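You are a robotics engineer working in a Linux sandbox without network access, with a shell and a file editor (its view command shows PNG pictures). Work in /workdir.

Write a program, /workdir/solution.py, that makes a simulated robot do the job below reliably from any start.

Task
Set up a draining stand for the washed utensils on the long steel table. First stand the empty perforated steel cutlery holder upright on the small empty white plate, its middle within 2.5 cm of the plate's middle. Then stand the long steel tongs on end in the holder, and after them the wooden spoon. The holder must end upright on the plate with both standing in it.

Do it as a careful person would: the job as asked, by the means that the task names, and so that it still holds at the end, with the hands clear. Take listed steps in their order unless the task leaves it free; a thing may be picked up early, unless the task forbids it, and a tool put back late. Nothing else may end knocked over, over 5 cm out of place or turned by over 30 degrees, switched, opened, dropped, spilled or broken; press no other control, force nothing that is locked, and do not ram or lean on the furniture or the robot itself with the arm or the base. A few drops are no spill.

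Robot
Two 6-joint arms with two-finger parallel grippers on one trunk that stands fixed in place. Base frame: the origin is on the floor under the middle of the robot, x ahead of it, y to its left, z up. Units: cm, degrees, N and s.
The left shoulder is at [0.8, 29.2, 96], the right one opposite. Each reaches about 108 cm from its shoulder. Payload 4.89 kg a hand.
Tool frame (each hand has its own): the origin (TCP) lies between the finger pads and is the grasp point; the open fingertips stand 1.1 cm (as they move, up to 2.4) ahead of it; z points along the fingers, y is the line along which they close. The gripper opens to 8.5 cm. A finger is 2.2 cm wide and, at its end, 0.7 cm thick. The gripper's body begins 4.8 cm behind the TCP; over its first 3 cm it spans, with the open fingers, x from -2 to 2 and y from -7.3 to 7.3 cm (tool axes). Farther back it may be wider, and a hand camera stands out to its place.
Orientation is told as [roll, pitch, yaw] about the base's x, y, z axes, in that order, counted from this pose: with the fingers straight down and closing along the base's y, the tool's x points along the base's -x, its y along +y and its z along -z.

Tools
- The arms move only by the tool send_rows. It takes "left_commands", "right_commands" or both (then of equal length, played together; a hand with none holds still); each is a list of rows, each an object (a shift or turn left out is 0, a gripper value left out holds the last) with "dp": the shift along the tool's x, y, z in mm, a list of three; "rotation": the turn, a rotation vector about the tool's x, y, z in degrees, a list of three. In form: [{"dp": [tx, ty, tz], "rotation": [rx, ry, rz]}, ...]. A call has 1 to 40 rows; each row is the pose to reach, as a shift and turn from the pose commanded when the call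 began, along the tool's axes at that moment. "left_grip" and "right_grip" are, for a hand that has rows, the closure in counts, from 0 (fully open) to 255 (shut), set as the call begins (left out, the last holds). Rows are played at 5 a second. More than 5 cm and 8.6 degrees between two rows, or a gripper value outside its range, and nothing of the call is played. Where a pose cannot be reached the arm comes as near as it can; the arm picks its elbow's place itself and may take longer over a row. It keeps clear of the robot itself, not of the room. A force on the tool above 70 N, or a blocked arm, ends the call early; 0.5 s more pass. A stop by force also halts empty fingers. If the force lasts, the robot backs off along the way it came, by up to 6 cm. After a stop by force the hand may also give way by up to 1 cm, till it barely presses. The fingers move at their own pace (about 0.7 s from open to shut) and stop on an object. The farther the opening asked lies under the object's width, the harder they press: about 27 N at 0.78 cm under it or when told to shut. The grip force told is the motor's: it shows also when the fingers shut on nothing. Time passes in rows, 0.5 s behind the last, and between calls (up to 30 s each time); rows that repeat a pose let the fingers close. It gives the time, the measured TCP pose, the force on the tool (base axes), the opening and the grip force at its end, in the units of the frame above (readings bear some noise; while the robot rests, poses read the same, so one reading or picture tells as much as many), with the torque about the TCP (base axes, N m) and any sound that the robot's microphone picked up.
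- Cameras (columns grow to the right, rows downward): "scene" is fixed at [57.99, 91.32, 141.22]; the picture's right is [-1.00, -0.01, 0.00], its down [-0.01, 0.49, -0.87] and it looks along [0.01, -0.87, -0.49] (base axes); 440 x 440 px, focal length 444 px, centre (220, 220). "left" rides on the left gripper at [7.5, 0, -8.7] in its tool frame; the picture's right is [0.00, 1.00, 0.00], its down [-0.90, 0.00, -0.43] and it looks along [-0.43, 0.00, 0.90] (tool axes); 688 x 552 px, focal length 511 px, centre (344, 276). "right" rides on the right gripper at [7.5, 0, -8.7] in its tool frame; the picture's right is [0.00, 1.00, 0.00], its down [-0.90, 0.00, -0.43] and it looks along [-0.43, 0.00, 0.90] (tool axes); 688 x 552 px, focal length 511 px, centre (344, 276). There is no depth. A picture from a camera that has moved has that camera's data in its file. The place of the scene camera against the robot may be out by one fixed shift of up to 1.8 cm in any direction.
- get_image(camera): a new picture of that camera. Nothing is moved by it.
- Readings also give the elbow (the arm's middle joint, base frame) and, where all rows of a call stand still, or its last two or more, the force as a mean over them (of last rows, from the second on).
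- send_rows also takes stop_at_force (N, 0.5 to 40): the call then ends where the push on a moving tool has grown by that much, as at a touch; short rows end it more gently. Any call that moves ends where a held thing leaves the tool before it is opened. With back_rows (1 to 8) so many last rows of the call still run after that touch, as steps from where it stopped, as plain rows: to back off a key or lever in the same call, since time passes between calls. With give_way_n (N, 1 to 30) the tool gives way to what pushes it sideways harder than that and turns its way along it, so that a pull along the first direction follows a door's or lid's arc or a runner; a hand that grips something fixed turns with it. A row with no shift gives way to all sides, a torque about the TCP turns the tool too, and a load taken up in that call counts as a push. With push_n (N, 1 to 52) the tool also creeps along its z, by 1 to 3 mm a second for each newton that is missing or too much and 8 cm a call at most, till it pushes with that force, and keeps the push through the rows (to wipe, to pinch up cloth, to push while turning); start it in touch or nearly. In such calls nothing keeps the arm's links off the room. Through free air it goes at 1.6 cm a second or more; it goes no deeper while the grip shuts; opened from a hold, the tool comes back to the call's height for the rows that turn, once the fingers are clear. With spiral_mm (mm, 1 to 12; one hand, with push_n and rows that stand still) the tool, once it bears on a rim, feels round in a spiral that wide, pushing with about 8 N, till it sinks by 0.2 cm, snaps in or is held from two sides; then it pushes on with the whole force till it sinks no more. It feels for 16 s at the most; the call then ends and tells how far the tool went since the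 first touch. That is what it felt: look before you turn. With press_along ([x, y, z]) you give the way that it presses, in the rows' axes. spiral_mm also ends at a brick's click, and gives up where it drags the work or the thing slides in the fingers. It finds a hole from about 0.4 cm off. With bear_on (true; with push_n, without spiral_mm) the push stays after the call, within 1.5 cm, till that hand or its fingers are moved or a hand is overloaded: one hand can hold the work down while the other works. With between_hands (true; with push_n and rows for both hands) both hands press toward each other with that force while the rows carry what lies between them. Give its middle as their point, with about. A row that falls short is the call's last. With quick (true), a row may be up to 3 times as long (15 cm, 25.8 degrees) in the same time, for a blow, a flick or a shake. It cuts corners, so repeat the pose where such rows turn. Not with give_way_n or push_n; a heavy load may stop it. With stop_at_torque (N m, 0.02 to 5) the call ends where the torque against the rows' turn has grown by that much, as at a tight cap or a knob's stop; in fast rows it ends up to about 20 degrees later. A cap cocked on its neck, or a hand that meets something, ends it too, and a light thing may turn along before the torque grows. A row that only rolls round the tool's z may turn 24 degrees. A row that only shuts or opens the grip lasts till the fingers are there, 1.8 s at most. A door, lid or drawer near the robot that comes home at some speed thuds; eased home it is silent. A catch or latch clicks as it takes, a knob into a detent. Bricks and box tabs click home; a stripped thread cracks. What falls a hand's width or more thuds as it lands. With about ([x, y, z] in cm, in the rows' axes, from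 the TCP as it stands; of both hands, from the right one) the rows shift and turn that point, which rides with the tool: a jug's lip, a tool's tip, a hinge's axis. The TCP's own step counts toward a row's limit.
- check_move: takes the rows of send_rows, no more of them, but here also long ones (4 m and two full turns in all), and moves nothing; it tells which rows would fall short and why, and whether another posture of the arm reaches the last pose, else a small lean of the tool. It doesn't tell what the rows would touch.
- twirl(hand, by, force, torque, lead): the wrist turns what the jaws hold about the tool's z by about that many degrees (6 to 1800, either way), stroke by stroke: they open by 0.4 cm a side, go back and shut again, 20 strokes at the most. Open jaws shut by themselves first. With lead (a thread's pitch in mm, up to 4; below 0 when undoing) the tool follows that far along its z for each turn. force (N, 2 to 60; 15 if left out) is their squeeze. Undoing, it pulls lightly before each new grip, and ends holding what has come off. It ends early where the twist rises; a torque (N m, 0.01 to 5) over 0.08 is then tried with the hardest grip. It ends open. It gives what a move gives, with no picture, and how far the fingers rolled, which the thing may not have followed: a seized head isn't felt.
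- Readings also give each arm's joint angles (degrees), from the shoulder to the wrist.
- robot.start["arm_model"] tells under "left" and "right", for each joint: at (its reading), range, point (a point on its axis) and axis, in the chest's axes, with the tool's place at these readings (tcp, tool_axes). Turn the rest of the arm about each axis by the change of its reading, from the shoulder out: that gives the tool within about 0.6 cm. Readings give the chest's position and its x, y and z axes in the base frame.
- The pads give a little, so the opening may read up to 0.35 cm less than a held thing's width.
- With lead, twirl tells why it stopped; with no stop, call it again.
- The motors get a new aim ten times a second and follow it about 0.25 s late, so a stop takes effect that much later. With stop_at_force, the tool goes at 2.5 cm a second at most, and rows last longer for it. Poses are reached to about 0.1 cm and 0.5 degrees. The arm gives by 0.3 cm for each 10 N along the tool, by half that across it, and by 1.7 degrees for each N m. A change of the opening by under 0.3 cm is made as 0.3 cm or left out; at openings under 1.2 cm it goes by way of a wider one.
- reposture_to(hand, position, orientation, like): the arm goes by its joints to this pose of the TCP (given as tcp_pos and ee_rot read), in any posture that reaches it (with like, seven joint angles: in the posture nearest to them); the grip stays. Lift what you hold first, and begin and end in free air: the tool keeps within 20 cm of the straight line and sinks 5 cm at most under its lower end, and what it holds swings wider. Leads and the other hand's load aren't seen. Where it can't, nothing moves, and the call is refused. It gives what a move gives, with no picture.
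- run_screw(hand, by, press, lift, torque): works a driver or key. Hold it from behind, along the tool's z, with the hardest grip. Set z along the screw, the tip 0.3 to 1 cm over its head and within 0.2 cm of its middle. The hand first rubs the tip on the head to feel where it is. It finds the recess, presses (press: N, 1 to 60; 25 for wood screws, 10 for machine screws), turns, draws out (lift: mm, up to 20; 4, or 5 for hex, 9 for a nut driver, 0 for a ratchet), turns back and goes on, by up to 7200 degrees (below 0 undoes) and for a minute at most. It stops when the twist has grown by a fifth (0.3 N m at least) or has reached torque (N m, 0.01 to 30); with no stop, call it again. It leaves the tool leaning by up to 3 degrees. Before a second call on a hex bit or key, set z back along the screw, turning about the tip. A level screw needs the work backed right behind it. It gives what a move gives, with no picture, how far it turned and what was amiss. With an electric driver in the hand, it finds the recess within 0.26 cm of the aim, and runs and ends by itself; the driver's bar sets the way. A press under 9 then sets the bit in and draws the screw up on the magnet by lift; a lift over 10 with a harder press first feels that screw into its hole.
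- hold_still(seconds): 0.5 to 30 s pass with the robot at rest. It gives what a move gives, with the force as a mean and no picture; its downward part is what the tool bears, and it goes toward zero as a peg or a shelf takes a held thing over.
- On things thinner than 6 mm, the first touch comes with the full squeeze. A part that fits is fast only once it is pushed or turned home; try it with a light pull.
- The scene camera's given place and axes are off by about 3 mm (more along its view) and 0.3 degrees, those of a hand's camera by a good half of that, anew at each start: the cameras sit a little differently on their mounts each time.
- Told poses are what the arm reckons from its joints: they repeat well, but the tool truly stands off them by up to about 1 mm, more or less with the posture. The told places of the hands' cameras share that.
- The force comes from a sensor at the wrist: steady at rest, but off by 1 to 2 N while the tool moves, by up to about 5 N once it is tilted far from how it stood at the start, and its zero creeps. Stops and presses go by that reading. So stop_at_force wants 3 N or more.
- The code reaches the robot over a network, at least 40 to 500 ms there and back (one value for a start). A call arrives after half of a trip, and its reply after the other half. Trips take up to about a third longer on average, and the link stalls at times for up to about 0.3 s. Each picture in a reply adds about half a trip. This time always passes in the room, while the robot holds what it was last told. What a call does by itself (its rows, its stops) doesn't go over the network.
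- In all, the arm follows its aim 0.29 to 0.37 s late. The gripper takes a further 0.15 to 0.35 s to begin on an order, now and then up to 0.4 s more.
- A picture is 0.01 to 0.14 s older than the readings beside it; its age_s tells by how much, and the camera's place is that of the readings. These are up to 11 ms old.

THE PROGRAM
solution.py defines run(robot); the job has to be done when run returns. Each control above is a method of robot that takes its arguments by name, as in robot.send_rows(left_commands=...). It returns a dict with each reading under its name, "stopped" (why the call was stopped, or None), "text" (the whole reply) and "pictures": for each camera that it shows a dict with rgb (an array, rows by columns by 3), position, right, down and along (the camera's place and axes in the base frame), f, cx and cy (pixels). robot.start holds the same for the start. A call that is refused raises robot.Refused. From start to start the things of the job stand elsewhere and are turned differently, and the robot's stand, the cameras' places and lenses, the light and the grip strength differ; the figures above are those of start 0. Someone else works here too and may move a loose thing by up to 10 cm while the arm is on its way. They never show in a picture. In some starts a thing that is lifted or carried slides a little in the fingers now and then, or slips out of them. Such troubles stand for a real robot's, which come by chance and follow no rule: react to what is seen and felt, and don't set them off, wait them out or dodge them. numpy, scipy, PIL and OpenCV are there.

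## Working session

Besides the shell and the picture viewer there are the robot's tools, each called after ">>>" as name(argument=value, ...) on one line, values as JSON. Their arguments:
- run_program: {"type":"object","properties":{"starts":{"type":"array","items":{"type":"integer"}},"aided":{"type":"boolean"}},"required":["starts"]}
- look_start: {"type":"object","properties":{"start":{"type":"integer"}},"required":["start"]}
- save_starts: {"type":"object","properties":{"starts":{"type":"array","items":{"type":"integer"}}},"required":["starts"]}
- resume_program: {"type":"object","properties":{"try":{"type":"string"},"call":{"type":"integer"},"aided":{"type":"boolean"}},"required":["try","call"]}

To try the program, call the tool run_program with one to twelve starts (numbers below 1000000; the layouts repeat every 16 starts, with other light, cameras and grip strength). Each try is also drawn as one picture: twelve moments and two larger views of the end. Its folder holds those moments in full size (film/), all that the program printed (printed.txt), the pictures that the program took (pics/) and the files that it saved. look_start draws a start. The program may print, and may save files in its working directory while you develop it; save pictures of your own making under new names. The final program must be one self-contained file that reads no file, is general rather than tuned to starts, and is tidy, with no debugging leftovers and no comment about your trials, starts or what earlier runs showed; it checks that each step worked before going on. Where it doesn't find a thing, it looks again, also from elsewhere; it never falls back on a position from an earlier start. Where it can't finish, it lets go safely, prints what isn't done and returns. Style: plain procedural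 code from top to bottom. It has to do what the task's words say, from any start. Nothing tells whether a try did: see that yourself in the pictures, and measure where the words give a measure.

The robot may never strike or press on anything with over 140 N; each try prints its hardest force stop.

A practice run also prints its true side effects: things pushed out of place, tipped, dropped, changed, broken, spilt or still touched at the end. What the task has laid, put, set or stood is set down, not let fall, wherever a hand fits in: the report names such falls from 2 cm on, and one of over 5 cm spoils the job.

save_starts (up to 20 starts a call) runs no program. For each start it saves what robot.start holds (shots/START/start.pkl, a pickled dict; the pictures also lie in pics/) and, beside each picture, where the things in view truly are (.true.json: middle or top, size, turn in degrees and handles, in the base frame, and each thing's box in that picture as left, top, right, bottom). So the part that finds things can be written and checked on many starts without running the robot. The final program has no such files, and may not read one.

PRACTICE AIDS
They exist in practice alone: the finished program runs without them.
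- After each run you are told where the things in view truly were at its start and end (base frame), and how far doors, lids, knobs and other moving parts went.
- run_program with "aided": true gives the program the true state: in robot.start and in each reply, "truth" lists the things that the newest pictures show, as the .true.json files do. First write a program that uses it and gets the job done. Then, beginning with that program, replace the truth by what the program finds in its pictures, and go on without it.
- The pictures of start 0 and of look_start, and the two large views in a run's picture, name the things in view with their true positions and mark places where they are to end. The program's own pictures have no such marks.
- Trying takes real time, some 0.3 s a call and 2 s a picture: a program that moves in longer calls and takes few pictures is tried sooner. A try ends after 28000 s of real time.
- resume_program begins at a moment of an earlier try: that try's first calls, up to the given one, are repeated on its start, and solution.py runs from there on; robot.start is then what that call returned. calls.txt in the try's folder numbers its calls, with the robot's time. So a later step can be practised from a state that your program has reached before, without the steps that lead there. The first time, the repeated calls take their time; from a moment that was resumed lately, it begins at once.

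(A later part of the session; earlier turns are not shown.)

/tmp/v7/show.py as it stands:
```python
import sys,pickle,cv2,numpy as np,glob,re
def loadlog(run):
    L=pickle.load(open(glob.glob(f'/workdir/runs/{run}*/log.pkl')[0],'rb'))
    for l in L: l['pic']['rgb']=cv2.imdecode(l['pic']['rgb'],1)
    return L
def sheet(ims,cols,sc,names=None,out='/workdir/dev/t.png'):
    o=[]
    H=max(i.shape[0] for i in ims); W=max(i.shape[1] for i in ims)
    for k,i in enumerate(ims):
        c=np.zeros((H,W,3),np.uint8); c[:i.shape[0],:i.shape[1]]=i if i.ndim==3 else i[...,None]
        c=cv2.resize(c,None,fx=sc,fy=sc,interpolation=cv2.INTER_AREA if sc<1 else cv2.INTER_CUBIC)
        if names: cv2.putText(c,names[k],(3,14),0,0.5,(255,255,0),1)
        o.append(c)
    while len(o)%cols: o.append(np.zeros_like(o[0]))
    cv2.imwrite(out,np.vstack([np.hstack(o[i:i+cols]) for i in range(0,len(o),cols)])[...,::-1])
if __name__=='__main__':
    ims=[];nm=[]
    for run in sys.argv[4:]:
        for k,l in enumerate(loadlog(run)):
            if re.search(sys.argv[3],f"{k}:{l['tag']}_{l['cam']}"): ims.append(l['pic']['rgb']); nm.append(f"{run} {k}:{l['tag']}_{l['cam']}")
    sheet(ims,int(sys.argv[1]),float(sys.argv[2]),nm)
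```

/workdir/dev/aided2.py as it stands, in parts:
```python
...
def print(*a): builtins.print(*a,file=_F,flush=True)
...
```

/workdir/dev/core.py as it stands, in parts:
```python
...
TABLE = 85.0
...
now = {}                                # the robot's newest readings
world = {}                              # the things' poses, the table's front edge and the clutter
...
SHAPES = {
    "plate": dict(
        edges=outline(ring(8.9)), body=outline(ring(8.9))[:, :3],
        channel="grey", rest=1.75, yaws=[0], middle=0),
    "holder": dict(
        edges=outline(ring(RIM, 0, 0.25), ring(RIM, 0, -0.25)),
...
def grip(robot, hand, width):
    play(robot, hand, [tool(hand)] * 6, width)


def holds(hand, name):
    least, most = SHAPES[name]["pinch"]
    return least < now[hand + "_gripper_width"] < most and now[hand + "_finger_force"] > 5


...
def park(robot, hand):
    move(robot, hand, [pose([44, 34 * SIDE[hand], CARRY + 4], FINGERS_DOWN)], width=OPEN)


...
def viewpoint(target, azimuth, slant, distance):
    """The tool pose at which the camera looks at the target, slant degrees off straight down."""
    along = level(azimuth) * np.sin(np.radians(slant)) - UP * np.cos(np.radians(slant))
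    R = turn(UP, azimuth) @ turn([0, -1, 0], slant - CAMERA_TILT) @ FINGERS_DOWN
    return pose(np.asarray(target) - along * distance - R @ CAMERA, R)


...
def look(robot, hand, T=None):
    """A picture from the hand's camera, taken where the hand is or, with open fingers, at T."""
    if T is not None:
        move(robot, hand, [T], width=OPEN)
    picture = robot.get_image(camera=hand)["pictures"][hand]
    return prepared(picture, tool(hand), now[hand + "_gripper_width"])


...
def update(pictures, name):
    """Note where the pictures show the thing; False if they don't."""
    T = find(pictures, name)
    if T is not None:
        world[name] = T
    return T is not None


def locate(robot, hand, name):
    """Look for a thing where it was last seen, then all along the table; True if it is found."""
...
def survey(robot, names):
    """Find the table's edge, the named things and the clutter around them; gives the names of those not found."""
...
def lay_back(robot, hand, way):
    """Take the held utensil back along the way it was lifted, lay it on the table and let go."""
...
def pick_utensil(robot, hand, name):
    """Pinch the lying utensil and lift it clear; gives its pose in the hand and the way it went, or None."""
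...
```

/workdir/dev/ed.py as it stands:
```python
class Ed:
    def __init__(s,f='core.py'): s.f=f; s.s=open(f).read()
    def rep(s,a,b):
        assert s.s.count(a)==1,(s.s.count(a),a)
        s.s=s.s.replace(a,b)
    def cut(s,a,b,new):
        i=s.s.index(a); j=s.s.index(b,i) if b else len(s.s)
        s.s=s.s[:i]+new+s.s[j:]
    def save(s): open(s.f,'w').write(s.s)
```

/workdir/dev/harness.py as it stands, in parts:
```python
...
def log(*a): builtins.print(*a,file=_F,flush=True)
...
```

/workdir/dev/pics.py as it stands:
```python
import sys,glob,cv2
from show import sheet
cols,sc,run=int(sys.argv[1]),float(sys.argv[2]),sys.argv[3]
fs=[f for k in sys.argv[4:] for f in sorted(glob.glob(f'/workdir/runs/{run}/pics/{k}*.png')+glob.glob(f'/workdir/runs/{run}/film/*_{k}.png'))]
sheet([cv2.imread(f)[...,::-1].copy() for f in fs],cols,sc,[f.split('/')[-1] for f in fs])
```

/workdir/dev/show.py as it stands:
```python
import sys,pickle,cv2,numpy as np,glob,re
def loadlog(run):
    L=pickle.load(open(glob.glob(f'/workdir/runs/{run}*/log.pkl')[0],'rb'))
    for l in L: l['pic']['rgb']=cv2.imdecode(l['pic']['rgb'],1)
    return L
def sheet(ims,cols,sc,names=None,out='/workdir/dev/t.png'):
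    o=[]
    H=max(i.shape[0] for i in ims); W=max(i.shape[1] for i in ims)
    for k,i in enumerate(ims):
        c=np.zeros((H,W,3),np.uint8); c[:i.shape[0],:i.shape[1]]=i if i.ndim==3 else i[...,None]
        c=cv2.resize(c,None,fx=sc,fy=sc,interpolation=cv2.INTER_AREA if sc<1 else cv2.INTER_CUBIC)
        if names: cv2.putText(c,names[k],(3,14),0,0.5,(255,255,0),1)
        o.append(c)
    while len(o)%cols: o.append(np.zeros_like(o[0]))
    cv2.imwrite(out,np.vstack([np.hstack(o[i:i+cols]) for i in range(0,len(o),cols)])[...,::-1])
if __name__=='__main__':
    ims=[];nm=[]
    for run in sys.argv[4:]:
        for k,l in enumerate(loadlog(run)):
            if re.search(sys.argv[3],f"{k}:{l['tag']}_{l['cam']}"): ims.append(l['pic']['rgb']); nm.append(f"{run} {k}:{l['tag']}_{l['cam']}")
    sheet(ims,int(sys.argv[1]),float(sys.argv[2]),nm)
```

>>> resume_program(try="047_start74", call=74, aided=true)

```text
start 74: the program ran to its end; ended at 167 s after 9 calls; force stops 0; side effects: none; picture: runs/054_start74/film.png
truly, at the start (base frame, cm): cutlery holder middle [82.0, 6.0, 91.8], turned -90.0 degrees; side plate middle [76.0, -13.1, 85.9], turned -111.0 degrees; long tongs middle [69.4, -47.7, 86.3], turned -77.0 degrees; wooden spoon middle [69.2, 28.3, 85.8], turned -98.0 degrees
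truly, at the end (base frame, cm): cutlery holder middle [75.7, -13.4, 92.5], turned -104.0 degrees; side plate middle [76.0, -13.1, 85.9], turned -111.0 degrees; long tongs middle [68.4, -43.8, 86.3], turned -77.0 degrees; wooden spoon middle [69.2, 28.3, 85.8], turned -98.0 degrees; serving spoon middle [83.4, -45.7, 100.0], turned 119.0 degrees; griddle turner middle [77.2, -49.5, 99.4], turned -74.0 degrees; serving spoon middle [85.0, -42.2, 99.3], turned 136.0 degrees; serving spoon middle [85.8, -48.4, 99.7], turned 92.0 degrees; serving spoon middle [88.5, -50.7, 100.0], turned -65.0 degrees; serving spoon middle [88.7, -39.9, 100.4], turned 99.0 degrees; serving spoon middle [89.9, -42.5, 98.3], turned 75.0 degrees; serving spoon middle [92.2, -49.4, 99.6], turned -10.0 degrees; serving spoon middle [82.8, -61.6, 101.5], turned -77.0 degrees; serving spoon middle [95.0, -45.8, 100.0], turned -29.0 degrees; serving spoon middle [94.8, -42.8, 100.0], turned -26.0 degrees; table fork middle [76.7, -71.5, 97.0], turned 103.0 degrees
truly, parts that move: tongs arm turns from 0 (shut) to 14 (open) degrees: -0 at the start, -0 to -0 on the way, -0 at the end
```

```bash
cd /workdir; cat runs/054_start74/out.txt | cut -c1-220
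```

```text
t=153.7 l [60.73, -2.85, 118.55] [-0.2, -36.5, -74.9] w 8.51 F [-0.7, 0.3, 1.1]    
TRUTH [('long tong', [69.4, -47.7, 86.3], -77.0, 0, [85.0, 87.6]), ('griddle t', [77.3, -49.5, 99.4], -75.0, 9, [95.4, 103.3])]
t=156.9 r [68.61, -51.29, 88.17] [15.9, 19.4, -79.2] w 0.23 F [0.0, -0.6, -1.0]    
17.7
t=158.9 r [66.53, -47.15, 90.41] [16.0, 18.9, -81.4] w 0.0 F [0.4, -0.2, 0.2]   STOP stopped in row 4 (right hand): the held thing left the tool; the comma 
TRUTH [('long tong', [68.4, -43.8, 86.3], -77.0, 0, [85.0, 87.6]), ('griddle t', [77.2, -49.5, 99.4], -74.0, 9, [95.4, 103.4])]
t=165.1 r [66.52, -47.19, 120.97] [15.7, 19.2, -81.0] w 0.17 F [0.4, -0.7, -0.2]    
0.0
TRUTH [('long tong', [68.4, -43.8, 86.3], -77.0, 0, [85.0, 87.6]), ('griddle t', [77.2, -49.5, 99.4], -74.0, 9, [95.4, 103.4])]
TRUTH [('long tong', [68.4, -43.8, 86.3], -77.0, 0, [85.0, 87.6]), ('griddle t', [77.2, -49.5, 99.4], -74.0, 9, [95.4, 103.4])]
TRUTH [('long tong', [68.4, -43.8, 86.3], -77.0, 0, [85.0, 87.6]), ('griddle t', [77.2, -49.5, 99.4], -74.0, 9, [95.4, 103.4])]
END [('plate', ([76.0, -13.1, 85.9], -111.0, 0, [85.0, 86.8])), ('holder', ([75.7, -13.4, 92.5], -104.0, 0, [85.7, 99.2])), ('tongs', ([68.4, -43.8, 86.3], -77.0, 0, [85.0, 87.6])), ('spoon', ([69.2, 28.3, 85.8], -98.0, 
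```

>>> resume_program(try="047_start74", call=92, aided=true)

```text
start 74: the program ran to its end; ended at 206 s after 9 calls; force stops 0; side effects: none; picture: runs/055_start74/film.png
truly, at the start (base frame, cm): cutlery holder middle [82.0, 6.0, 91.8], turned -90.0 degrees; side plate middle [76.0, -13.1, 85.9], turned -111.0 degrees; long tongs middle [69.4, -47.7, 86.3], turned -77.0 degrees; wooden spoon middle [69.2, 28.3, 85.8], turned -98.0 degrees
truly, at the end (base frame, cm): cutlery holder middle [75.7, -13.4, 92.5], turned -104.0 degrees; side plate middle [76.0, -13.1, 85.9], turned -111.0 degrees; long tongs middle [76.7, -40.4, 86.0], turned -65.0 degrees; wooden spoon middle [69.2, 28.3, 85.8], turned -98.0 degrees; serving spoon middle [83.4, -45.7, 100.0], turned 119.0 degrees; serving spoon middle [85.0, -42.2, 99.3], turned 136.0 degrees; serving spoon middle [85.8, -48.4, 99.7], turned 92.0 degrees; griddle turner middle [76.4, -50.0, 96.2], turned -73.0 degrees; serving spoon middle [88.7, -39.9, 100.4], turned 99.0 degrees; serving spoon middle [88.5, -50.7, 100.0], turned -63.0 degrees; serving spoon middle [89.9, -42.5, 98.3], turned 75.0 degrees; serving spoon middle [92.2, -49.4, 99.6], turned -10.0 degrees; serving spoon middle [95.0, -45.8, 100.0], turned -29.0 degrees; serving spoon middle [94.8, -42.8, 100.0], turned -26.0 degrees; tongs arm middle [73.7, -44.4, 86.4], turned to -0.0 degrees (shut 0.0, open 14.0); tall steel pot middle [89.1, -44.9, 95.0], turned -90.0 degrees
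truly, parts that move: tongs arm turns from 0 (shut) to 14 (open) degrees: -0 at the start, -0 to -0 on the way, -0 at the end
```

```bash
cd /workdir; cat runs/055_start74/out.txt | cut -c1-220; sed -n 75,95p runs/029_start39/calls.txt
```

```text
t=193.7 l [59.23, 0.78, 118.63] [-0.1, -36.7, -75.0] w 8.51 F [-0.5, 0.1, 1.6]    
TRUTH [('long tong', [76.7, -40.4, 86.0], -65.0, 178, [84.1, 87.9]), ('griddle t', [76.4, -50.0, 96.2], -73.0, 25, [86.2, 106.3])]
t=196.7 r [67.13, -47.63, 88.05] [10.3, 19.7, -81.3] w 0.13 F [-0.1, 0.0, 0.2]    
0.0
t=198.4 r [65.08, -43.54, 90.37] [10.4, 19.6, -83.1] w 0.13 F [0.4, -0.6, -0.1]    
TRUTH [('long tong', [76.7, -40.4, 86.0], -65.0, 178, [84.1, 87.9]), ('griddle t', [76.4, -50.0, 96.2], -73.0, 25, [86.2, 106.3])]
t=204.4 r [65.18, -43.58, 120.86] [10.3, 19.7, -83.6] w 0.13 F [0.2, -0.4, -0.8]    
0.0
TRUTH [('long tong', [76.7, -40.4, 86.0], -65.0, 178, [84.1, 87.9]), ('griddle t', [76.4, -50.0, 96.2], -73.0, 25, [86.2, 106.3])]
TRUTH [('long tong', [76.7, -40.4, 86.0], -65.0, 178, [84.1, 87.9]), ('griddle t', [76.4, -50.0, 96.2], -73.0, 25, [86.2, 106.3])]
TRUTH [('long tong', [76.7, -40.4, 86.0], -65.0, 178, [84.1, 87.9]), ('griddle t', [76.4, -50.0, 96.2], -73.0, 25, [86.2, 106.3])]
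END [('plate', ([76.0, -13.1, 85.9], -111.0, 0, [85.0, 86.8])), ('holder', ([75.7, -13.4, 92.5], -104.0, 0, [85.7, 99.2])), ('tongs', ([76.7, -40.4, 86.0], -65.0, 178, [84.1, 87.9])), ('spoon', ([69.2, 28.3, 85.8], -98.0
75 127.9 s send_rows
76 128.0 s get_image
77 129.8 s send_rows
78 129.9 s get_image
79 133.7 s check_move
80 137.4 s send_rows
81 139.8 s send_rows
82 139.8 s get_image
83 141.9 s send_rows
84 142.0 s get_image
85 145.1 s send_rows
86 149.4 s send_rows
87 150.3 s send_rows
88 150.4 s get_image
89 153.1 s send_rows
90 154.6 s send_rows
91 157.1 s send_rows
92 160.3 s send_rows
93 161.2 s send_rows
94 165.1 s send_rows
95 165.2 s get_image
```

```bash
cd /workdir/dev; ls ../runs/047_start74/pics | grep png | tr '\n' ' ' | cut -c1-1200; python3 pics.py 3 0.62 047_start74 06 07 08 09 >/dev/null; python3 -c "
import cv2; print(cv2.imread('t.png').shape)"
```

```text
000_left.png 000_right.png 000_scene.png 002_right.png 004_right.png 007_right.png 009_right.png 011_right.png 014_right.png 016_right.png 018_right.png 021_right.png 023_right.png 026_left.png 028_left.png 030_left.png 033_left.png 035_left.png 042_left.png 044_left.png 047_left.png 058_right.png 061_right.png 062_left.png 070_left.png 072_right.png 076_right.png 078_right.png 083_right.png 086_right.png 091_right.png 098_right.png 100_right.png 105_right.png 108_right.png 112_right.png 121_right.png 123_right.png 125_right.png 127_right.png 131_right.png 133_right.png 135_right.png 138_right.png 140_right.png 142_right.png 146_left.png 148_left.png 189_right.png 192_right.png 194_right.png 196_right.png 198_right.png 200_right.png 202_right.png 205_right.png 207_right.png 209_right.png 211_left.png 213_left.png 215_left.png 217_left.png 220_left.png 223_left.png 225_left.png 230_left.png 237_left.png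 239_left.png 243_left.png 250_left.png 252_left.png 257_left.png 263_left.png 265_left.png 270_left.png 276_left.png 278_left.png 283_left.png 289_left.png 291_left.png 296_left.png 302_left.png 304_left.png 309_left.png 
(1368, 1281, 3)
```

```bash
cd /workdir/dev; python3 pics.py 4 0.48 047_start74 076 083 086 091 098 100 105 108 112 121 123 125 >/dev/null; cat ../runs/047_start74/printed.txt; head -20 ../runs/055_start74/calls.txt
```

```text
Not done. Not in place: tongs, spoon
1 2.6 s send_rows
2 2.9 s get_image
3 4.5 s send_rows
4 4.8 s get_image
5 6.5 s send_rows
6 6.8 s get_image
7 8.7 s send_rows
8 9.0 s get_image
9 10.7 s send_rows
10 11.0 s get_image
11 17.9 s send_rows
12 18.2 s get_image
13 19.7 s send_rows
14 20.0 s get_image
15 21.7 s send_rows
16 22.0 s get_image
17 23.8 s send_rows
18 24.1 s get_image
19 25.7 s send_rows
20 26.1 s get_image
```

View /workdir/dev/t.png

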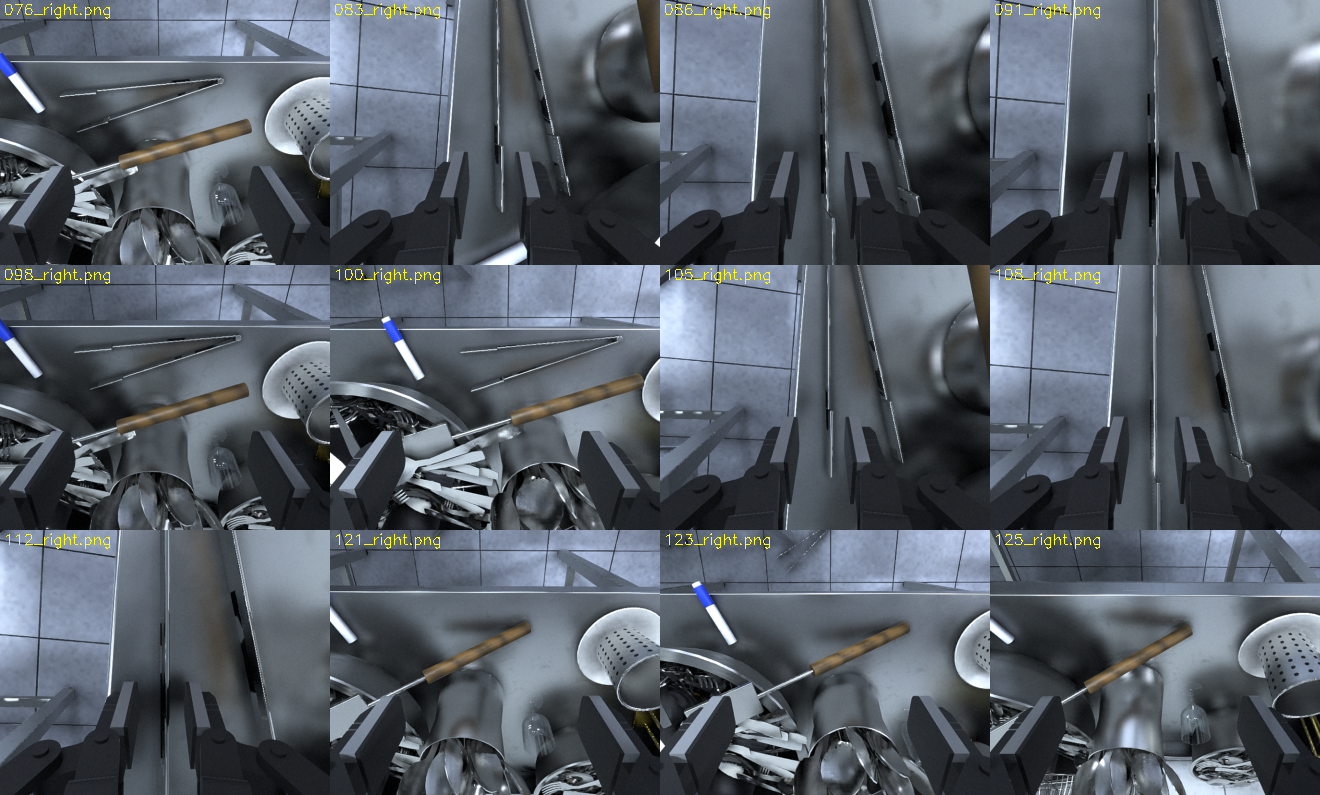

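```bash
cd /workdir/dev; cat > e.py <<'E'
from ed import Ed
e=Ed()
e.rep('''middle=16.5, pinch=(0.1, 0.6), leans_at=3.5),''','''middle=16.5, pinch=(0.1, 0.6), shut=0.17,
        leans_at=3.5),''')
e.rep('''middle=17.8, pinch=(1.2, 2.0), leans_at=4.3),''','''middle=17.8, pinch=(1.2, 2.0), shut=1.2,
        leans_at=4.3),''')
e.rep('''        grip(robot, hand, 0)
    if not holds(hand, name):
        grip(robot, hand, opening)''','''        grip(robot, hand, SHAPES[name]["shut"])
    if not holds(hand, name):
        grip(robot, hand, opening)''')
e.save()
E
python3 e.py; cat > diag.py <<'E'

ON_EDGE=VARIANT
def _truth(robot,hand='right'):
    q=robot.get_image(camera=hand)
    r=[(t['name'][:9],t['centre'],t['yaw'],t['tilt']) for t in q['truth'] if t['name'] in ('griddle turner','long tongs')]
    log('TRUTH',r,now['right_finger_force']); return r
def _run(robot):
    now.update(robot.start)
    log(survey(robot,['tongs']), world['edge'])
    park(robot,'left')
    for k in range(4):
        V=viewpoint([world['edge']+13,-42,TABLE+4],0,26,50)
        look(robot,'right',V)
        r=_truth(robot)
        if not any(t[0]=='long tong' and t[1][2]>80 for t in r): break
        if not locate(robot,'right','tongs'): break
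        p=pick_utensil(robot,'right','tongs')
        if p:
            _truth(robot)
            lay_back(robot,'right',p[1])
    look(robot,'right',V); _truth(robot)
E
cat core.py harness.py diag.py | sed 's/^ON_EDGE=VARIANT/ON_EDGE=0/' > ../solution.py
```

```text
(no output)
```

>>> run_program(starts=[1,6,37,39,43,44,74,76], aided=true)

```text
start 1: the program ran to its end; ended at 160 s after 108 calls; force stops 0; side effects: none; picture: runs/056_start1/film.png
truly, at the start (base frame, cm): cutlery holder middle [87.5, 19.7, 91.8], turned 87.0 degrees; side plate middle [81.6, -0.3, 85.9], turned 75.0 degrees; long tongs middle [74.4, -42.7, 86.3], turned -77.0 degrees; wooden spoon middle [76.0, 30.8, 85.8], turned -90.0 degrees
truly, at the end (base frame, cm): cutlery holder middle [87.5, 19.7, 91.8], turned 87.0 degrees; side plate middle [81.6, -0.3, 85.9], turned 75.0 degrees; long tongs middle [71.9, -38.4, 86.3], turned -78.0 degrees; wooden spoon middle [76.0, 30.8, 85.8], turned -90.0 degrees; serving spoon middle [88.4, -40.7, 100.0], turned 119.0 degrees; serving spoon middle [90.0, -37.2, 99.3], turned 136.0 degrees; serving spoon middle [90.8, -43.4, 99.7], turned 92.0 degrees; griddle turner middle [81.2, -45.4, 95.7], turned -73.0 degrees; serving spoon middle [93.5, -45.8, 100.0], turned -62.0 degrees; serving spoon middle [93.7, -34.9, 100.4], turned 99.0 degrees; serving spoon middle [94.9, -37.5, 98.3], turned 75.0 degrees; serving spoon middle [97.2, -44.4, 99.6], turned -10.0 degrees; serving spoon middle [100.0, -40.8, 100.0], turned -29.0 degrees; table fork middle [81.6, -66.5, 97.1], turned 104.0 degrees; serving spoon middle [99.8, -37.8, 100.0], turned -26.0 degrees; table fork middle [90.9, -59.0, 99.7], turned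 -66.0 degrees
truly, parts that move: tongs arm turns from 0 (shut) to 14 (open) degrees: -0 at the start, -0 to -0 on the way, -0 at the end

start 6: the program ran to its end; ended at 198 s after 119 calls; force stops 0; side effects: heap fill was pushed out of place; heap paddle was pushed out of place; picture: runs/056_start6/film.png
truly, at the start (base frame, cm): cutlery holder middle [77.0, 6.0, 91.8], turned -90.0 degrees; side plate middle [67.1, -19.9, 85.9], turned -89.0 degrees; long tongs middle [64.4, -47.7, 86.3], turned -77.0 degrees; wooden spoon middle [66.0, 25.8, 85.8], turned -90.0 degrees; serving spoon middle [80.0, -42.3, 99.3], turned 136.0 degrees; serving spoon middle [78.3, -45.7, 100.0], turned 119.0 degrees; griddle turner middle [72.2, -49.5, 99.4], turned -75.0 degrees; serving spoon middle [83.7, -39.9, 100.4], turned 99.0 degrees; serving spoon middle [84.9, -42.6, 98.3], turned 75.0 degrees
truly, at the end (base frame, cm): cutlery holder middle [77.0, 6.0, 91.8], turned -90.0 degrees; side plate middle [67.1, -19.9, 85.9], turned -89.0 degrees; long tongs middle [61.7, -44.6, 86.3], turned -84.0 degrees; wooden spoon middle [66.0, 25.8, 85.8], turned -90.0 degrees; serving spoon middle [78.3, -45.7, 100.0], turned 119.0 degrees; serving spoon middle [80.0, -42.3, 99.3], turned 136.0 degrees; serving spoon middle [80.8, -48.4, 99.7], turned 92.0 degrees; griddle turner middle [70.0, -50.2, 96.1], turned -66.0 degrees; serving spoon middle [83.7, -39.9, 100.4], turned 99.0 degrees; serving spoon middle [83.5, -50.8, 100.0], turned -61.0 degrees; serving spoon middle [84.9, -42.6, 98.2], turned 75.0 degrees; serving spoon middle [87.2, -49.4, 99.6], turned -10.0 degrees; serving spoon middle [89.7, -42.8, 100.0], turned -26.0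 degrees; serving spoon middle [90.0, -45.8, 100.0], turned -31.0 degrees; tongs arm middle [66.4, -46.5, 86.0], turned to -0.0 degrees (shut 0.0, open 14.0); tall steel pot middle [84.1, -44.9, 95.0], turned -90.0 degrees
truly, parts that move: tongs arm turns from 0 (shut) to 14 (open) degrees: -0 at the start, -0 to -0 on the way, -0 at the end

start 37: the program ran to its end; ended at 216 s after 137 calls; force stops 0; side effects: none; picture: runs/056_start37/film.png
truly, at the start (base frame, cm): cutlery holder middle [71.5, 9.6, 91.8], turned 18.0 degrees; side plate middle [71.1, -18.1, 85.9], turned 79.0 degrees; long tongs middle [64.4, -47.7, 86.3], turned -77.0 degrees; wooden spoon middle [76.9, 43.8, 85.8], turned -85.0 degrees; serving spoon middle [78.3, -45.7, 100.0], turned 119.0 degrees; serving spoon middle [80.0, -42.3, 99.3], turned 136.0 degrees; griddle turner middle [72.2, -49.5, 99.4], turned -75.0 degrees; serving spoon middle [83.7, -39.9, 100.4], turned 99.0 degrees; serving spoon middle [84.9, -42.6, 98.3], turned 75.0 degrees
truly, at the end (base frame, cm): cutlery holder middle [71.5, 9.6, 91.8], turned 18.0 degrees; side plate middle [71.1, -18.1, 85.9], turned 79.0 degrees; long tongs middle [61.7, -42.6, 86.3], turned -77.0 degrees; wooden spoon middle [76.9, 43.8, 85.8], turned -85.0 degrees; serving spoon middle [78.3, -45.7, 100.0], turned 119.0 degrees; serving spoon middle [80.0, -42.3, 99.3], turned 136.0 degrees; serving spoon middle [80.8, -48.4, 99.7], turned 92.0 degrees; serving spoon middle [83.7, -39.9, 100.4], turned 99.0 degrees; griddle turner middle [71.3, -51.0, 95.8], turned -75.0 degrees; serving spoon middle [83.5, -50.8, 100.0], turned -62.0 degrees; serving spoon middle [84.9, -42.6, 98.3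], turned 75.0 degrees; serving spoon middle [87.2, -49.4, 99.6], turned -10.0 degrees; serving spoon middle [89.8, -42.8, 100.0], turned -26.0 degrees; serving spoon middle [90.0, -45.8, 100.0], turned -29.0 degrees; tongs arm middle [66.5, -44.0, 86.0], turned to -0.0 degrees (shut 0.0, open 14.0); tall steel pot middle [84.1, -44.9, 95.0], turned -90.0 degrees
truly, parts that move: tongs arm turns from 0 (shut) to 14 (open) degrees: -0 at the start, -0 to -0 on the way, -0 at the end

start 39: the program ran to its end; ended at 287 s after 150 calls; force stops 0; side effects: none; picture: runs/056_start39/film.png
truly, at the start (base frame, cm): cutlery holder middle [77.0, 11.0, 91.8], turned -90.0 degrees; side plate middle [70.7, -11.8, 85.9], turned -86.0 degrees; long tongs middle [64.4, -42.7, 86.3], turned -77.0 degrees; wooden spoon middle [66.0, 30.8, 85.8], turned -90.0 degrees
truly, at the end (base frame, cm): cutlery holder middle [77.0, 11.0, 91.8], turned -90.0 degrees; side plate middle [70.7, -11.8, 85.9], turned -86.0 degrees; long tongs middle [65.4, -42.4, 86.3], turned -73.0 degrees; wooden spoon middle [66.0, 30.8, 85.8], turned -90.0 degrees; serving spoon middle [78.4, -40.7, 100.0], turned 119.0 degrees; serving spoon middle [80.0, -37.2, 99.3], turned 136.0 degrees; serving spoon middle [80.8, -43.4, 99.7], turned 92.0 degrees; griddle turner middle [71.3, -45.8, 95.8], turned -74.0 degrees; serving spoon middle [83.5, -45.8, 100.0], turned -62.0 degrees; serving spoon middle [83.7, -34.9, 100.4], turned 99.0 degrees; serving spoon middle [84.9, -37.5, 98.3], turned 75.0 degrees; serving spoon middle [87.2, -44.4, 99.6], turned -10.0 degrees; table fork middle [71.7, -66.5, 97.0], turned 102.0 degrees; serving spoon middle [90.0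, -40.8, 100.0], turned -30.0 degrees; serving spoon middle [89.8, -37.8, 100.0], turned -26.0 degrees; table spoon middle [81.5, -56.4, 98.3], turned -96.0 degrees
truly, parts that move: tongs arm turns from 0 (shut) to 14 (open) degrees: -0 at the start, -0 to -0 on the way, -0 at the end

start 43: the program ran to its end; ended at 296 s after 142 calls; force stops 0; side effects: heap tool tipped; picture: runs/056_start43/film.png
truly, at the start (base frame, cm): cutlery holder middle [76.8, 8.8, 91.8], turned 18.0 degrees; side plate middle [69.4, -11.9, 85.9], turned -119.0 degrees; long tongs middle [64.4, -42.7, 86.3], turned -77.0 degrees; wooden spoon middle [71.4, 39.9, 85.8], turned -115.0 degrees; griddle turner middle [72.3, -44.5, 99.4], turned -75.0 degrees; serving spoon middle [78.4, -40.7, 100.0], turned 119.0 degrees
truly, at the end (base frame, cm): cutlery holder middle [76.8, 8.8, 91.8], turned 18.0 degrees; side plate middle [69.4, -11.9, 85.9], turned -119.0 degrees; long tongs middle [63.3, -38.3, 86.3], turned -78.0 degrees; wooden spoon middle [71.4, 39.9, 85.8], turned -115.0 degrees; serving spoon middle [78.4, -40.7, 100.0], turned 119.0 degrees; serving spoon middle [80.0, -37.2, 99.3], turned 136.0 degrees; serving spoon middle [80.8, -43.4, 99.7], turned 92.0 degrees; griddle turner middle [71.3, -45.6, 95.7], turned -73.0 degrees; serving spoon middle [83.5, -45.8, 100.0], turned -61.0 degrees; serving spoon middle [83.7, -34.9, 100.4], turned 99.0 degrees; serving spoon middle [84.9, -37.5, 98.3], turned 75.0 degrees; serving spoon middle [87.2, -44.4, 99.6], turned -10.0 degrees; table fork middle [71.6, -66.6, 97.1], turned 104.0 degrees; serving spoon middle [90.0, -40.8, 100.0], turned -29.0 degrees; serving spoon middle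 [89.8, -37.8, 100.0], turned -26.0 degrees; table spoon middle [81.5, -56.4, 98.3], turned -96.0 degrees
truly, parts that move: tongs arm turns from 0 (shut) to 14 (open) degrees: -0 at the start, -0 to -0 on the way, -0 at the end

start 44: the program ran to its end; ended at 260 s after 142 calls; force stops 0; side effects: none; picture: runs/056_start44/film.png
truly, at the start (base frame, cm): cutlery holder middle [82.7, 30.7, 91.8], turned -87.0 degrees; side plate middle [75.6, -1.2, 85.9], turned -165.0 degrees; long tongs middle [69.4, -42.7, 86.3], turned -77.0 degrees; wooden spoon middle [71.0, 30.8, 85.8], turned -90.0 degrees
truly, at the end (base frame, cm): cutlery holder middle [82.7, 30.7, 91.8], turned -87.0 degrees; side plate middle [75.6, -1.2, 85.9], turned -165.0 degrees; long tongs middle [65.5, -39.7, 86.3], turned -80.0 degrees; wooden spoon middle [71.0, 30.8, 85.8], turned -90.0 degrees; serving spoon middle [83.4, -40.7, 100.0], turned 119.0 degrees; serving spoon middle [85.0, -37.2, 99.3], turned 136.0 degrees; serving spoon middle [85.8, -43.4, 99.7], turned 92.0 degrees; griddle turner middle [76.3, -45.8, 95.8], turned -74.0 degrees; serving spoon middle [88.5, -45.8, 100.0], turned -62.0 degrees; serving spoon middle [88.7, -34.9, 100.4], turned 99.0 degrees; serving spoon middle [89.9, -37.5, 98.3], turned 75.0 degrees; serving spoon middle [92.2, -44.4, 99.6], turned -10.0 degrees; table fork middle [76.7, -66.5, 97.0], turned 102.0 degrees; serving spoon middle [95.0, -40.8, 100.0], turned -30.0 degrees; serving spoon middle [94.8, -37.8, 100.0], turned -26.0 degrees; table spoon middle [86.5, -56.4, 98.3], turned -96.0 degrees
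truly, parts that move: tongs arm turns from 0 (shut) to 14 (open) degrees: -0 at the start, -0 to -0 on the way, -0 at the end

start 74: the program ran to its end; ended at 298 s after 141 calls; force stops 0; side effects: none; picture: runs/056_start74/film.png
truly, at the start (base frame, cm): cutlery holder middle [82.0, 6.0, 91.8], turned -90.0 degrees; side plate middle [76.0, -13.1, 85.9], turned -111.0 degrees; long tongs middle [69.4, -47.7, 86.3], turned -77.0 degrees; wooden spoon middle [69.2, 28.3, 85.8], turned -98.0 degrees
truly, at the end (base frame, cm): cutlery holder middle [82.0, 6.0, 91.8], turned -90.0 degrees; side plate middle [76.0, -13.1, 85.9], turned -111.0 degrees; long tongs middle [67.0, -44.5, 86.3], turned -78.0 degrees; wooden spoon middle [69.2, 28.3, 85.8], turned -98.0 degrees; serving spoon middle [83.4, -45.7, 100.0], turned 119.0 degrees; serving spoon middle [85.0, -42.2, 99.3], turned 136.0 degrees; serving spoon middle [85.8, -48.4, 99.7], turned 92.0 degrees; serving spoon middle [88.7, -39.9, 100.4], turned 99.0 degrees; griddle turner middle [76.3, -50.7, 95.8], turned -73.0 degrees; serving spoon middle [88.5, -50.8, 100.0], turned -61.0 degrees; serving spoon middle [89.9, -42.5, 98.3], turned 75.0 degrees; serving spoon middle [92.2, -49.4, 99.6], turned -10.0 degrees; serving spoon middle [94.8, -42.8, 100.0], turned -26.0 degrees; serving spoon middle [95.0, -45.8, 100.0], turned -29.0 degrees; tongs arm middle [71.8, -45.9, 86.0], turned to -0.0 degrees (shut 0.0, open 14.0); tall steel pot middle [89.1, -44.9, 95.0], turned -90.0 degrees
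truly, parts that move: tongs arm turns from 0 (shut) to 14 (open) degrees: -0 at the start, -0 to -0 on the way, -0 at the end

start 76: the program ran to its end; ended at 190 s after 119 calls; force stops 0; side effects: none; picture: runs/056_start76/film.png
truly, at the start (base frame, cm): cutlery holder middle [82.7, 30.7, 91.8], turned -87.0 degrees; side plate middle [75.6, -1.2, 85.9], turned -165.0 degrees; long tongs middle [69.4, -42.7, 86.3], turned -77.0 degrees; wooden spoon middle [71.0, 30.8, 85.8], turned -90.0 degrees
truly, at the end (base frame, cm): cutlery holder middle [82.7, 30.7, 91.8], turned -87.0 degrees; side plate middle [75.6, -1.2, 85.9], turned -165.0 degrees; long tongs middle [67.8, -38.8, 86.3], turned -76.0 degrees; wooden spoon middle [71.0, 30.8, 85.8], turned -90.0 degrees; serving spoon middle [83.4, -40.7, 100.0], turned 119.0 degrees; serving spoon middle [85.0, -37.2, 99.3], turned 136.0 degrees; serving spoon middle [85.8, -43.4, 99.7], turned 92.0 degrees; griddle turner middle [76.2, -46.0, 95.8], turned -74.0 degrees; serving spoon middle [88.5, -45.8, 100.0], turned -62.0 degrees; serving spoon middle [88.7, -34.9, 100.4], turned 99.0 degrees; serving spoon middle [89.9, -37.5, 98.3], turned 75.0 degrees; serving spoon middle [92.2, -44.4, 99.6], turned -10.0 degrees; serving spoon middle [95.0, -40.8, 100.0], turned -29.0 degrees; table fork middle [76.7, -66.5, 97.0], turned 103.0 degrees; serving spoon middle [94.8, -37.8, 100.0], turned -26.0 degrees; table fork middle [86.0, -59.5, 99.6], turned -66.0 degrees
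truly, parts that move: tongs arm turns from 0 (shut) to 14 (open) degrees: -0 at the start, -0 to -0 on the way, -0 at the end
```

```bash
cd /workdir; cat > dev/sl.sh <<'E'
for f in runs/$1_start*; do echo == $f; grep -B1 -E "left the tool|TRUTH|plan_drag" $f/out.txt | grep -E "left the tool|TRUTH|plan_drag" | sed -e 's/long tong/T/; s/griddle t/G/; s/STOP stopped in//; s/(right hand).*//' | cut -c1-130; done
E
sh dev/sl.sh 056
```

```text
== runs/056_start1
TRUTH [('T', [74.4, -42.7, 86.3], -77.0, 0), ('G', [82.3, -44.5, 99.4], -75.0, 9)] 0.0
TRUTH [('T', [78.1, -38.2, 86.3], -85.0, 0), ('G', [82.2, -44.5, 99.4], -74.0, 9)] 0.2
  plan_drag['right', 'tongs'] -> [<[ 78.84 -39.63  87.22] x[-0.64  0.02 -0.77]>,<[ 71.74 -39.8   87.22] x[-0.64 -0.06 -0.77]>] cpu
TRUTH [('T', [78.3, -38.2, 86.3], -85.0, 0), ('G', [82.2, -44.5, 99.4], -74.0, 9)] 0.0
  plan_drag['right', 'tongs'] -> [<[ 79.03 -40.69  87.22] x[-0.64  0.03 -0.77]>,<[ 71.83 -40.86  87.22] x[-0.64 -0.06 -0.77]>] cpu
TRUTH [('T', [78.5, -38.2, 86.3], -86.0, 0), ('G', [82.2, -44.5, 99.4], -74.0, 9)] 0.2
  plan_drag['right', 'tongs'] -> [<[ 79.33 -40.67  87.17] x[-0.6   0.03 -0.8 ]>,<[ 71.91 -40.83  87.17] x[-0.6  -0.05 -0.8 ]>] cpu
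TRUTH [('T', [71.9, -38.4, 86.3], -78.0, 0), ('G', [81.2, -45.4, 95.7], -73.0, 27)] 0.1
== runs/056_start37
TRUTH [('T', [64.4, -47.7, 86.3], -77.0, 0), ('G', [72.2, -49.5, 99.4], -75.0, 9)] 0.1
TRUTH [('T', [67.2, -42.4, 86.3], -84.0, 0), ('G', [72.2, -49.5, 99.4], -74.0, 9)] 0.0
  plan_drag['right', 'tongs'] -> None cpu 0.0
TRUTH [('T', [67.2, -42.4, 86.3], -84.0, 0), ('G', [72.2, -49.5, 99.4], -74.0, 9)] 0.0
  plan_drag['right', 'tongs'] -> [<[ 67.89 -44.68  87.31] x[-0.73  0.01 -0.68]>,<[ 61.74 -44.83  87.31] x[-0.73 -0.06 -0.68]>] cpu
TRUTH [('T', [61.5, -42.6, 86.3], -78.0, 0), ('G', [71.3, -51.0, 95.8], -75.0, 30)] 0.1
TRUTH [('T', [62.5, -44.5, 119.3], -84.0, 1), ('G', [71.3, -51.0, 95.8], -75.0, 30)] 23.0
TRUTH [('T', [61.7, -42.6, 86.3], -77.0, 0), ('G', [71.3, -51.0, 95.8], -75.0, 30)] 0.0
== runs/056_start39
TRUTH [('T', [64.4, -42.7, 86.3], -77.0, 0), ('G', [72.3, -44.5, 99.4], -75.0, 9)] 0.0
TRUTH [('T', [62.3, -37.6, 119.0], -81.0, 1), ('G', [72.2, -44.5, 99.4], -74.0, 9)] 18.5
TRUTH [('T', [64.8, -42.6, 86.3], -76.0, 0), ('G', [72.2, -44.5, 99.4], -74.0, 9)] 0.0
TRUTH [('T', [62.7, -39.5, 118.9], -82.0, 1), ('G', [71.3, -45.8, 95.8], -74.0, 29)] 18.6
TRUTH [('T', [64.9, -42.6, 86.3], -75.0, 0), ('G', [71.3, -45.8, 95.8], -74.0, 29)] 0.0
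TRUTH [('T', [63.0, -39.3, 119.0], -83.0, 1), ('G', [71.3, -45.8, 95.8], -74.0, 29)] 18.9
TRUTH [('T', [65.1, -42.5, 86.3], -74.0, 0), ('G', [71.3, -45.8, 95.8], -74.0, 29)] 0.0
TRUTH [('T', [62.5, -39.2, 118.9], -82.0, 1), ('G', [71.3, -45.8, 95.8], -74.0, 29)] 18.9
TRUTH [('T', [65.4, -42.4, 86.3], -73.0, 0), ('G', [71.3, -45.8, 95.8], -74.0, 29)] 0.1
== runs/056_start43
TRUTH [('T', [64.4, -42.7, 86.3], -77.0, 0), ('G', [72.3, -44.5, 99.4], -75.0, 9)] 0.0
TRUTH [('T', [63.1, -38.4, 119.1], -83.0, 1), ('G', [72.2, -44.5, 99.4], -74.0, 9)] 33.7
TRUTH [('T', [64.8, -42.5, 86.3], -77.0, 0), ('G', [72.2, -44.5, 99.4], -74.0, 9)] 0.1
t=149.9 r [62.6, -42.28, 99.54] [0.2, 20.1, -88.1] w 0.2 F [0.4, -0.3, -0.1]    row 9 
TRUTH [('T', [62.3, -38.5, 86.3], -80.0, 0), ('G', [71.3, -45.6, 95.7], -73.0, 28)] 0.1
TRUTH [('T', [62.8, -39.4, 118.9], -82.0, 2), ('G', [71.3, -45.6, 95.7], -73.0, 28)] 33.3
TRUTH [('T', [62.8, -38.4, 86.3], -79.0, 0), ('G', [71.3, -45.6, 95.7], -73.0, 28)] 0.0
TRUTH [('T', [62.8, -38.4, 119.2], -81.0, 1), ('G', [71.3, -45.6, 95.7], -73.0, 28)] 33.2
TRUTH [('T', [63.3, -38.3, 86.3], -78.0, 0), ('G', [71.3, -45.6, 95.7], -73.0, 28)] 0.0
== runs/056_start44
TRUTH [('T', [69.4, -42.7, 86.3], -77.0, 0), ('G', [77.3, -44.5, 99.4], -75.0, 9)] 0.0
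TRUTH [('T', [67.2, -40.6, 119.0], -83.0, 1), ('G', [77.2, -44.5, 99.4], -74.0, 9)] 17.9
TRUTH [('T', [69.6, -42.6, 86.3], -76.0, 0), ('G', [77.2, -44.5, 99.4], -74.0, 9)] 0.1
t=130.6 r [66.86, -43.07, 109.75] [0.4, 19.9, -89.3] w 0.2 F [-0.1, -1.0, 0.7]    row 14 
TRUTH [('T', [66.0, -39.7, 86.3], -80.0, 0), ('G', [76.3, -45.8, 95.8], -74.0, 29)] 0.1
TRUTH [('T', [67.2, -39.7, 119.5], -82.0, 0), ('G', [76.3, -45.8, 95.8], -74.0, 29)] 18.3
TRUTH [('T', [65.7, -39.7, 86.3], -80.0, 0), ('G', [76.3, -45.8, 95.8], -74.0, 29)] 0.0
TRUTH [('T', [67.0, -39.7, 119.5], -83.0, 0), ('G', [76.3, -45.8, 95.8], -74.0, 29)] 18.2
TRUTH [('T', [65.5, -39.7, 86.3], -80.0, 0), ('G', [76.3, -45.8, 95.8], -74.0, 29)] 0.1
== runs/056_start6
TRUTH [('T', [64.4, -47.7, 86.3], -77.0, 0), ('G', [72.2, -49.5, 99.4], -75.0, 9)] 0.2
TRUTH [('T', [62.4, -43.6, 119.0], -79.0, 1), ('G', [72.2, -49.5, 99.4], -74.0, 9)] 30.6
TRUTH [('T', [64.9, -47.5, 86.3], -76.0, 0), ('G', [72.2, -49.5, 99.4], -74.0, 9)] 0.1
TRUTH [('T', [67.3, -45.2, 86.3], -82.0, 0), ('G', [72.3, -50.1, 96.4], -75.0, 29)] 0.0
  plan_drag['right', 'tongs'] -> [<[ 68.21 -46.25  87.31] x[-0.73 -0.01 -0.68]>,<[ 61.65 -46.38  87.31] x[-0.73 -0.06 -0.68]>] cpu
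TRUTH [('T', [61.1, -45.1, 86.3], -97.0, 0), ('G', [71.0, -50.7, 96.3], -69.0, 27)] 0.1
t=188.0 r [61.69, -47.77, 90.33] [-0.1, 20.1, -90.0] w 0.0 F [0.4, -0.7, 0.8]    row 5 
TRUTH [('T', [61.7, -44.6, 86.3], -84.0, 0), ('G', [70.0, -50.2, 96.1], -66.0, 25)] 0.0
== runs/056_start74
TRUTH [('T', [69.4, -47.7, 86.3], -77.0, 0), ('G', [77.3, -49.5, 99.4], -75.0, 9)] 0.0
TRUTH [('T', [67.0, -43.6, 119.1], -81.0, 1), ('G', [77.2, -49.5, 99.4], -74.0, 9)] 17.6
TRUTH [('T', [69.1, -47.7, 86.3], -77.0, 0), ('G', [77.2, -49.5, 99.4], -74.0, 9)] 0.0
TRUTH [('T', [67.2, -44.6, 118.5], -81.0, 4), ('G', [76.3, -50.7, 95.8], -73.0, 29)] 17.9
TRUTH [('T', [69.0, -47.7, 86.3], -77.0, 0), ('G', [76.3, -50.7, 95.8], -73.0, 29)] 0.0
t=218.7 r [66.74, -48.12, 90.79] [0.1, 20.3, -88.4] w 0.0 F [0.3, -0.4, -0.5]    row 5 
TRUTH [('T', [67.1, -44.6, 86.3], -79.0, 0), ('G', [76.3, -50.7, 95.8], -73.0, 29)] 0.0
TRUTH [('T', [66.8, -43.6, 119.4], -81.0, 1), ('G', [76.3, -50.7, 95.8], -73.0, 29)] 17.8
TRUTH [('T', [67.0, -44.5, 86.3], -78.0, 0), ('G', [76.3, -50.7, 95.8], -73.0, 29)] 0.1
== runs/056_start76
TRUTH [('T', [69.4, -42.7, 86.3], -77.0, 0), ('G', [77.3, -44.5, 99.4], -75.0, 9)] 0.1
TRUTH [('T', [75.1, -39.1, 86.3], -89.0, 0), ('G', [77.2, -44.5, 99.4], -74.0, 9)] 0.0
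  plan_drag['right', 'tongs'] -> [<[ 75.76 -41.38  87.22] x[-0.64  0.06 -0.77]>,<[ 66.83 -41.6   87.22] x[-0.64 -0.06 -0.77]>] cpu
TRUTH [('T', [66.8, -39.2, 86.3], -78.0, 0), ('G', [76.2, -46.0, 95.8], -74.0, 30)] 0.1
TRUTH [('T', [67.4, -39.0, 119.3], -83.0, 1), ('G', [76.2, -46.0, 95.8], -74.0, 30)] 23.0
TRUTH [('T', [66.8, -39.0, 86.3], -79.0, 0), ('G', [76.2, -46.0, 95.8], -74.0, 30)] 0.0
t=180.7 r [66.87, -43.51, 90.61] [0.0, 20.0, -86.0] w 0.2 F [-0.9, -1.5, -1.0]    row 4 
TRUTH [('T', [67.8, -38.8, 86.3], -76.0, 0), ('G', [76.2, -46.0, 95.8], -74.0, 30)] 0.0
```

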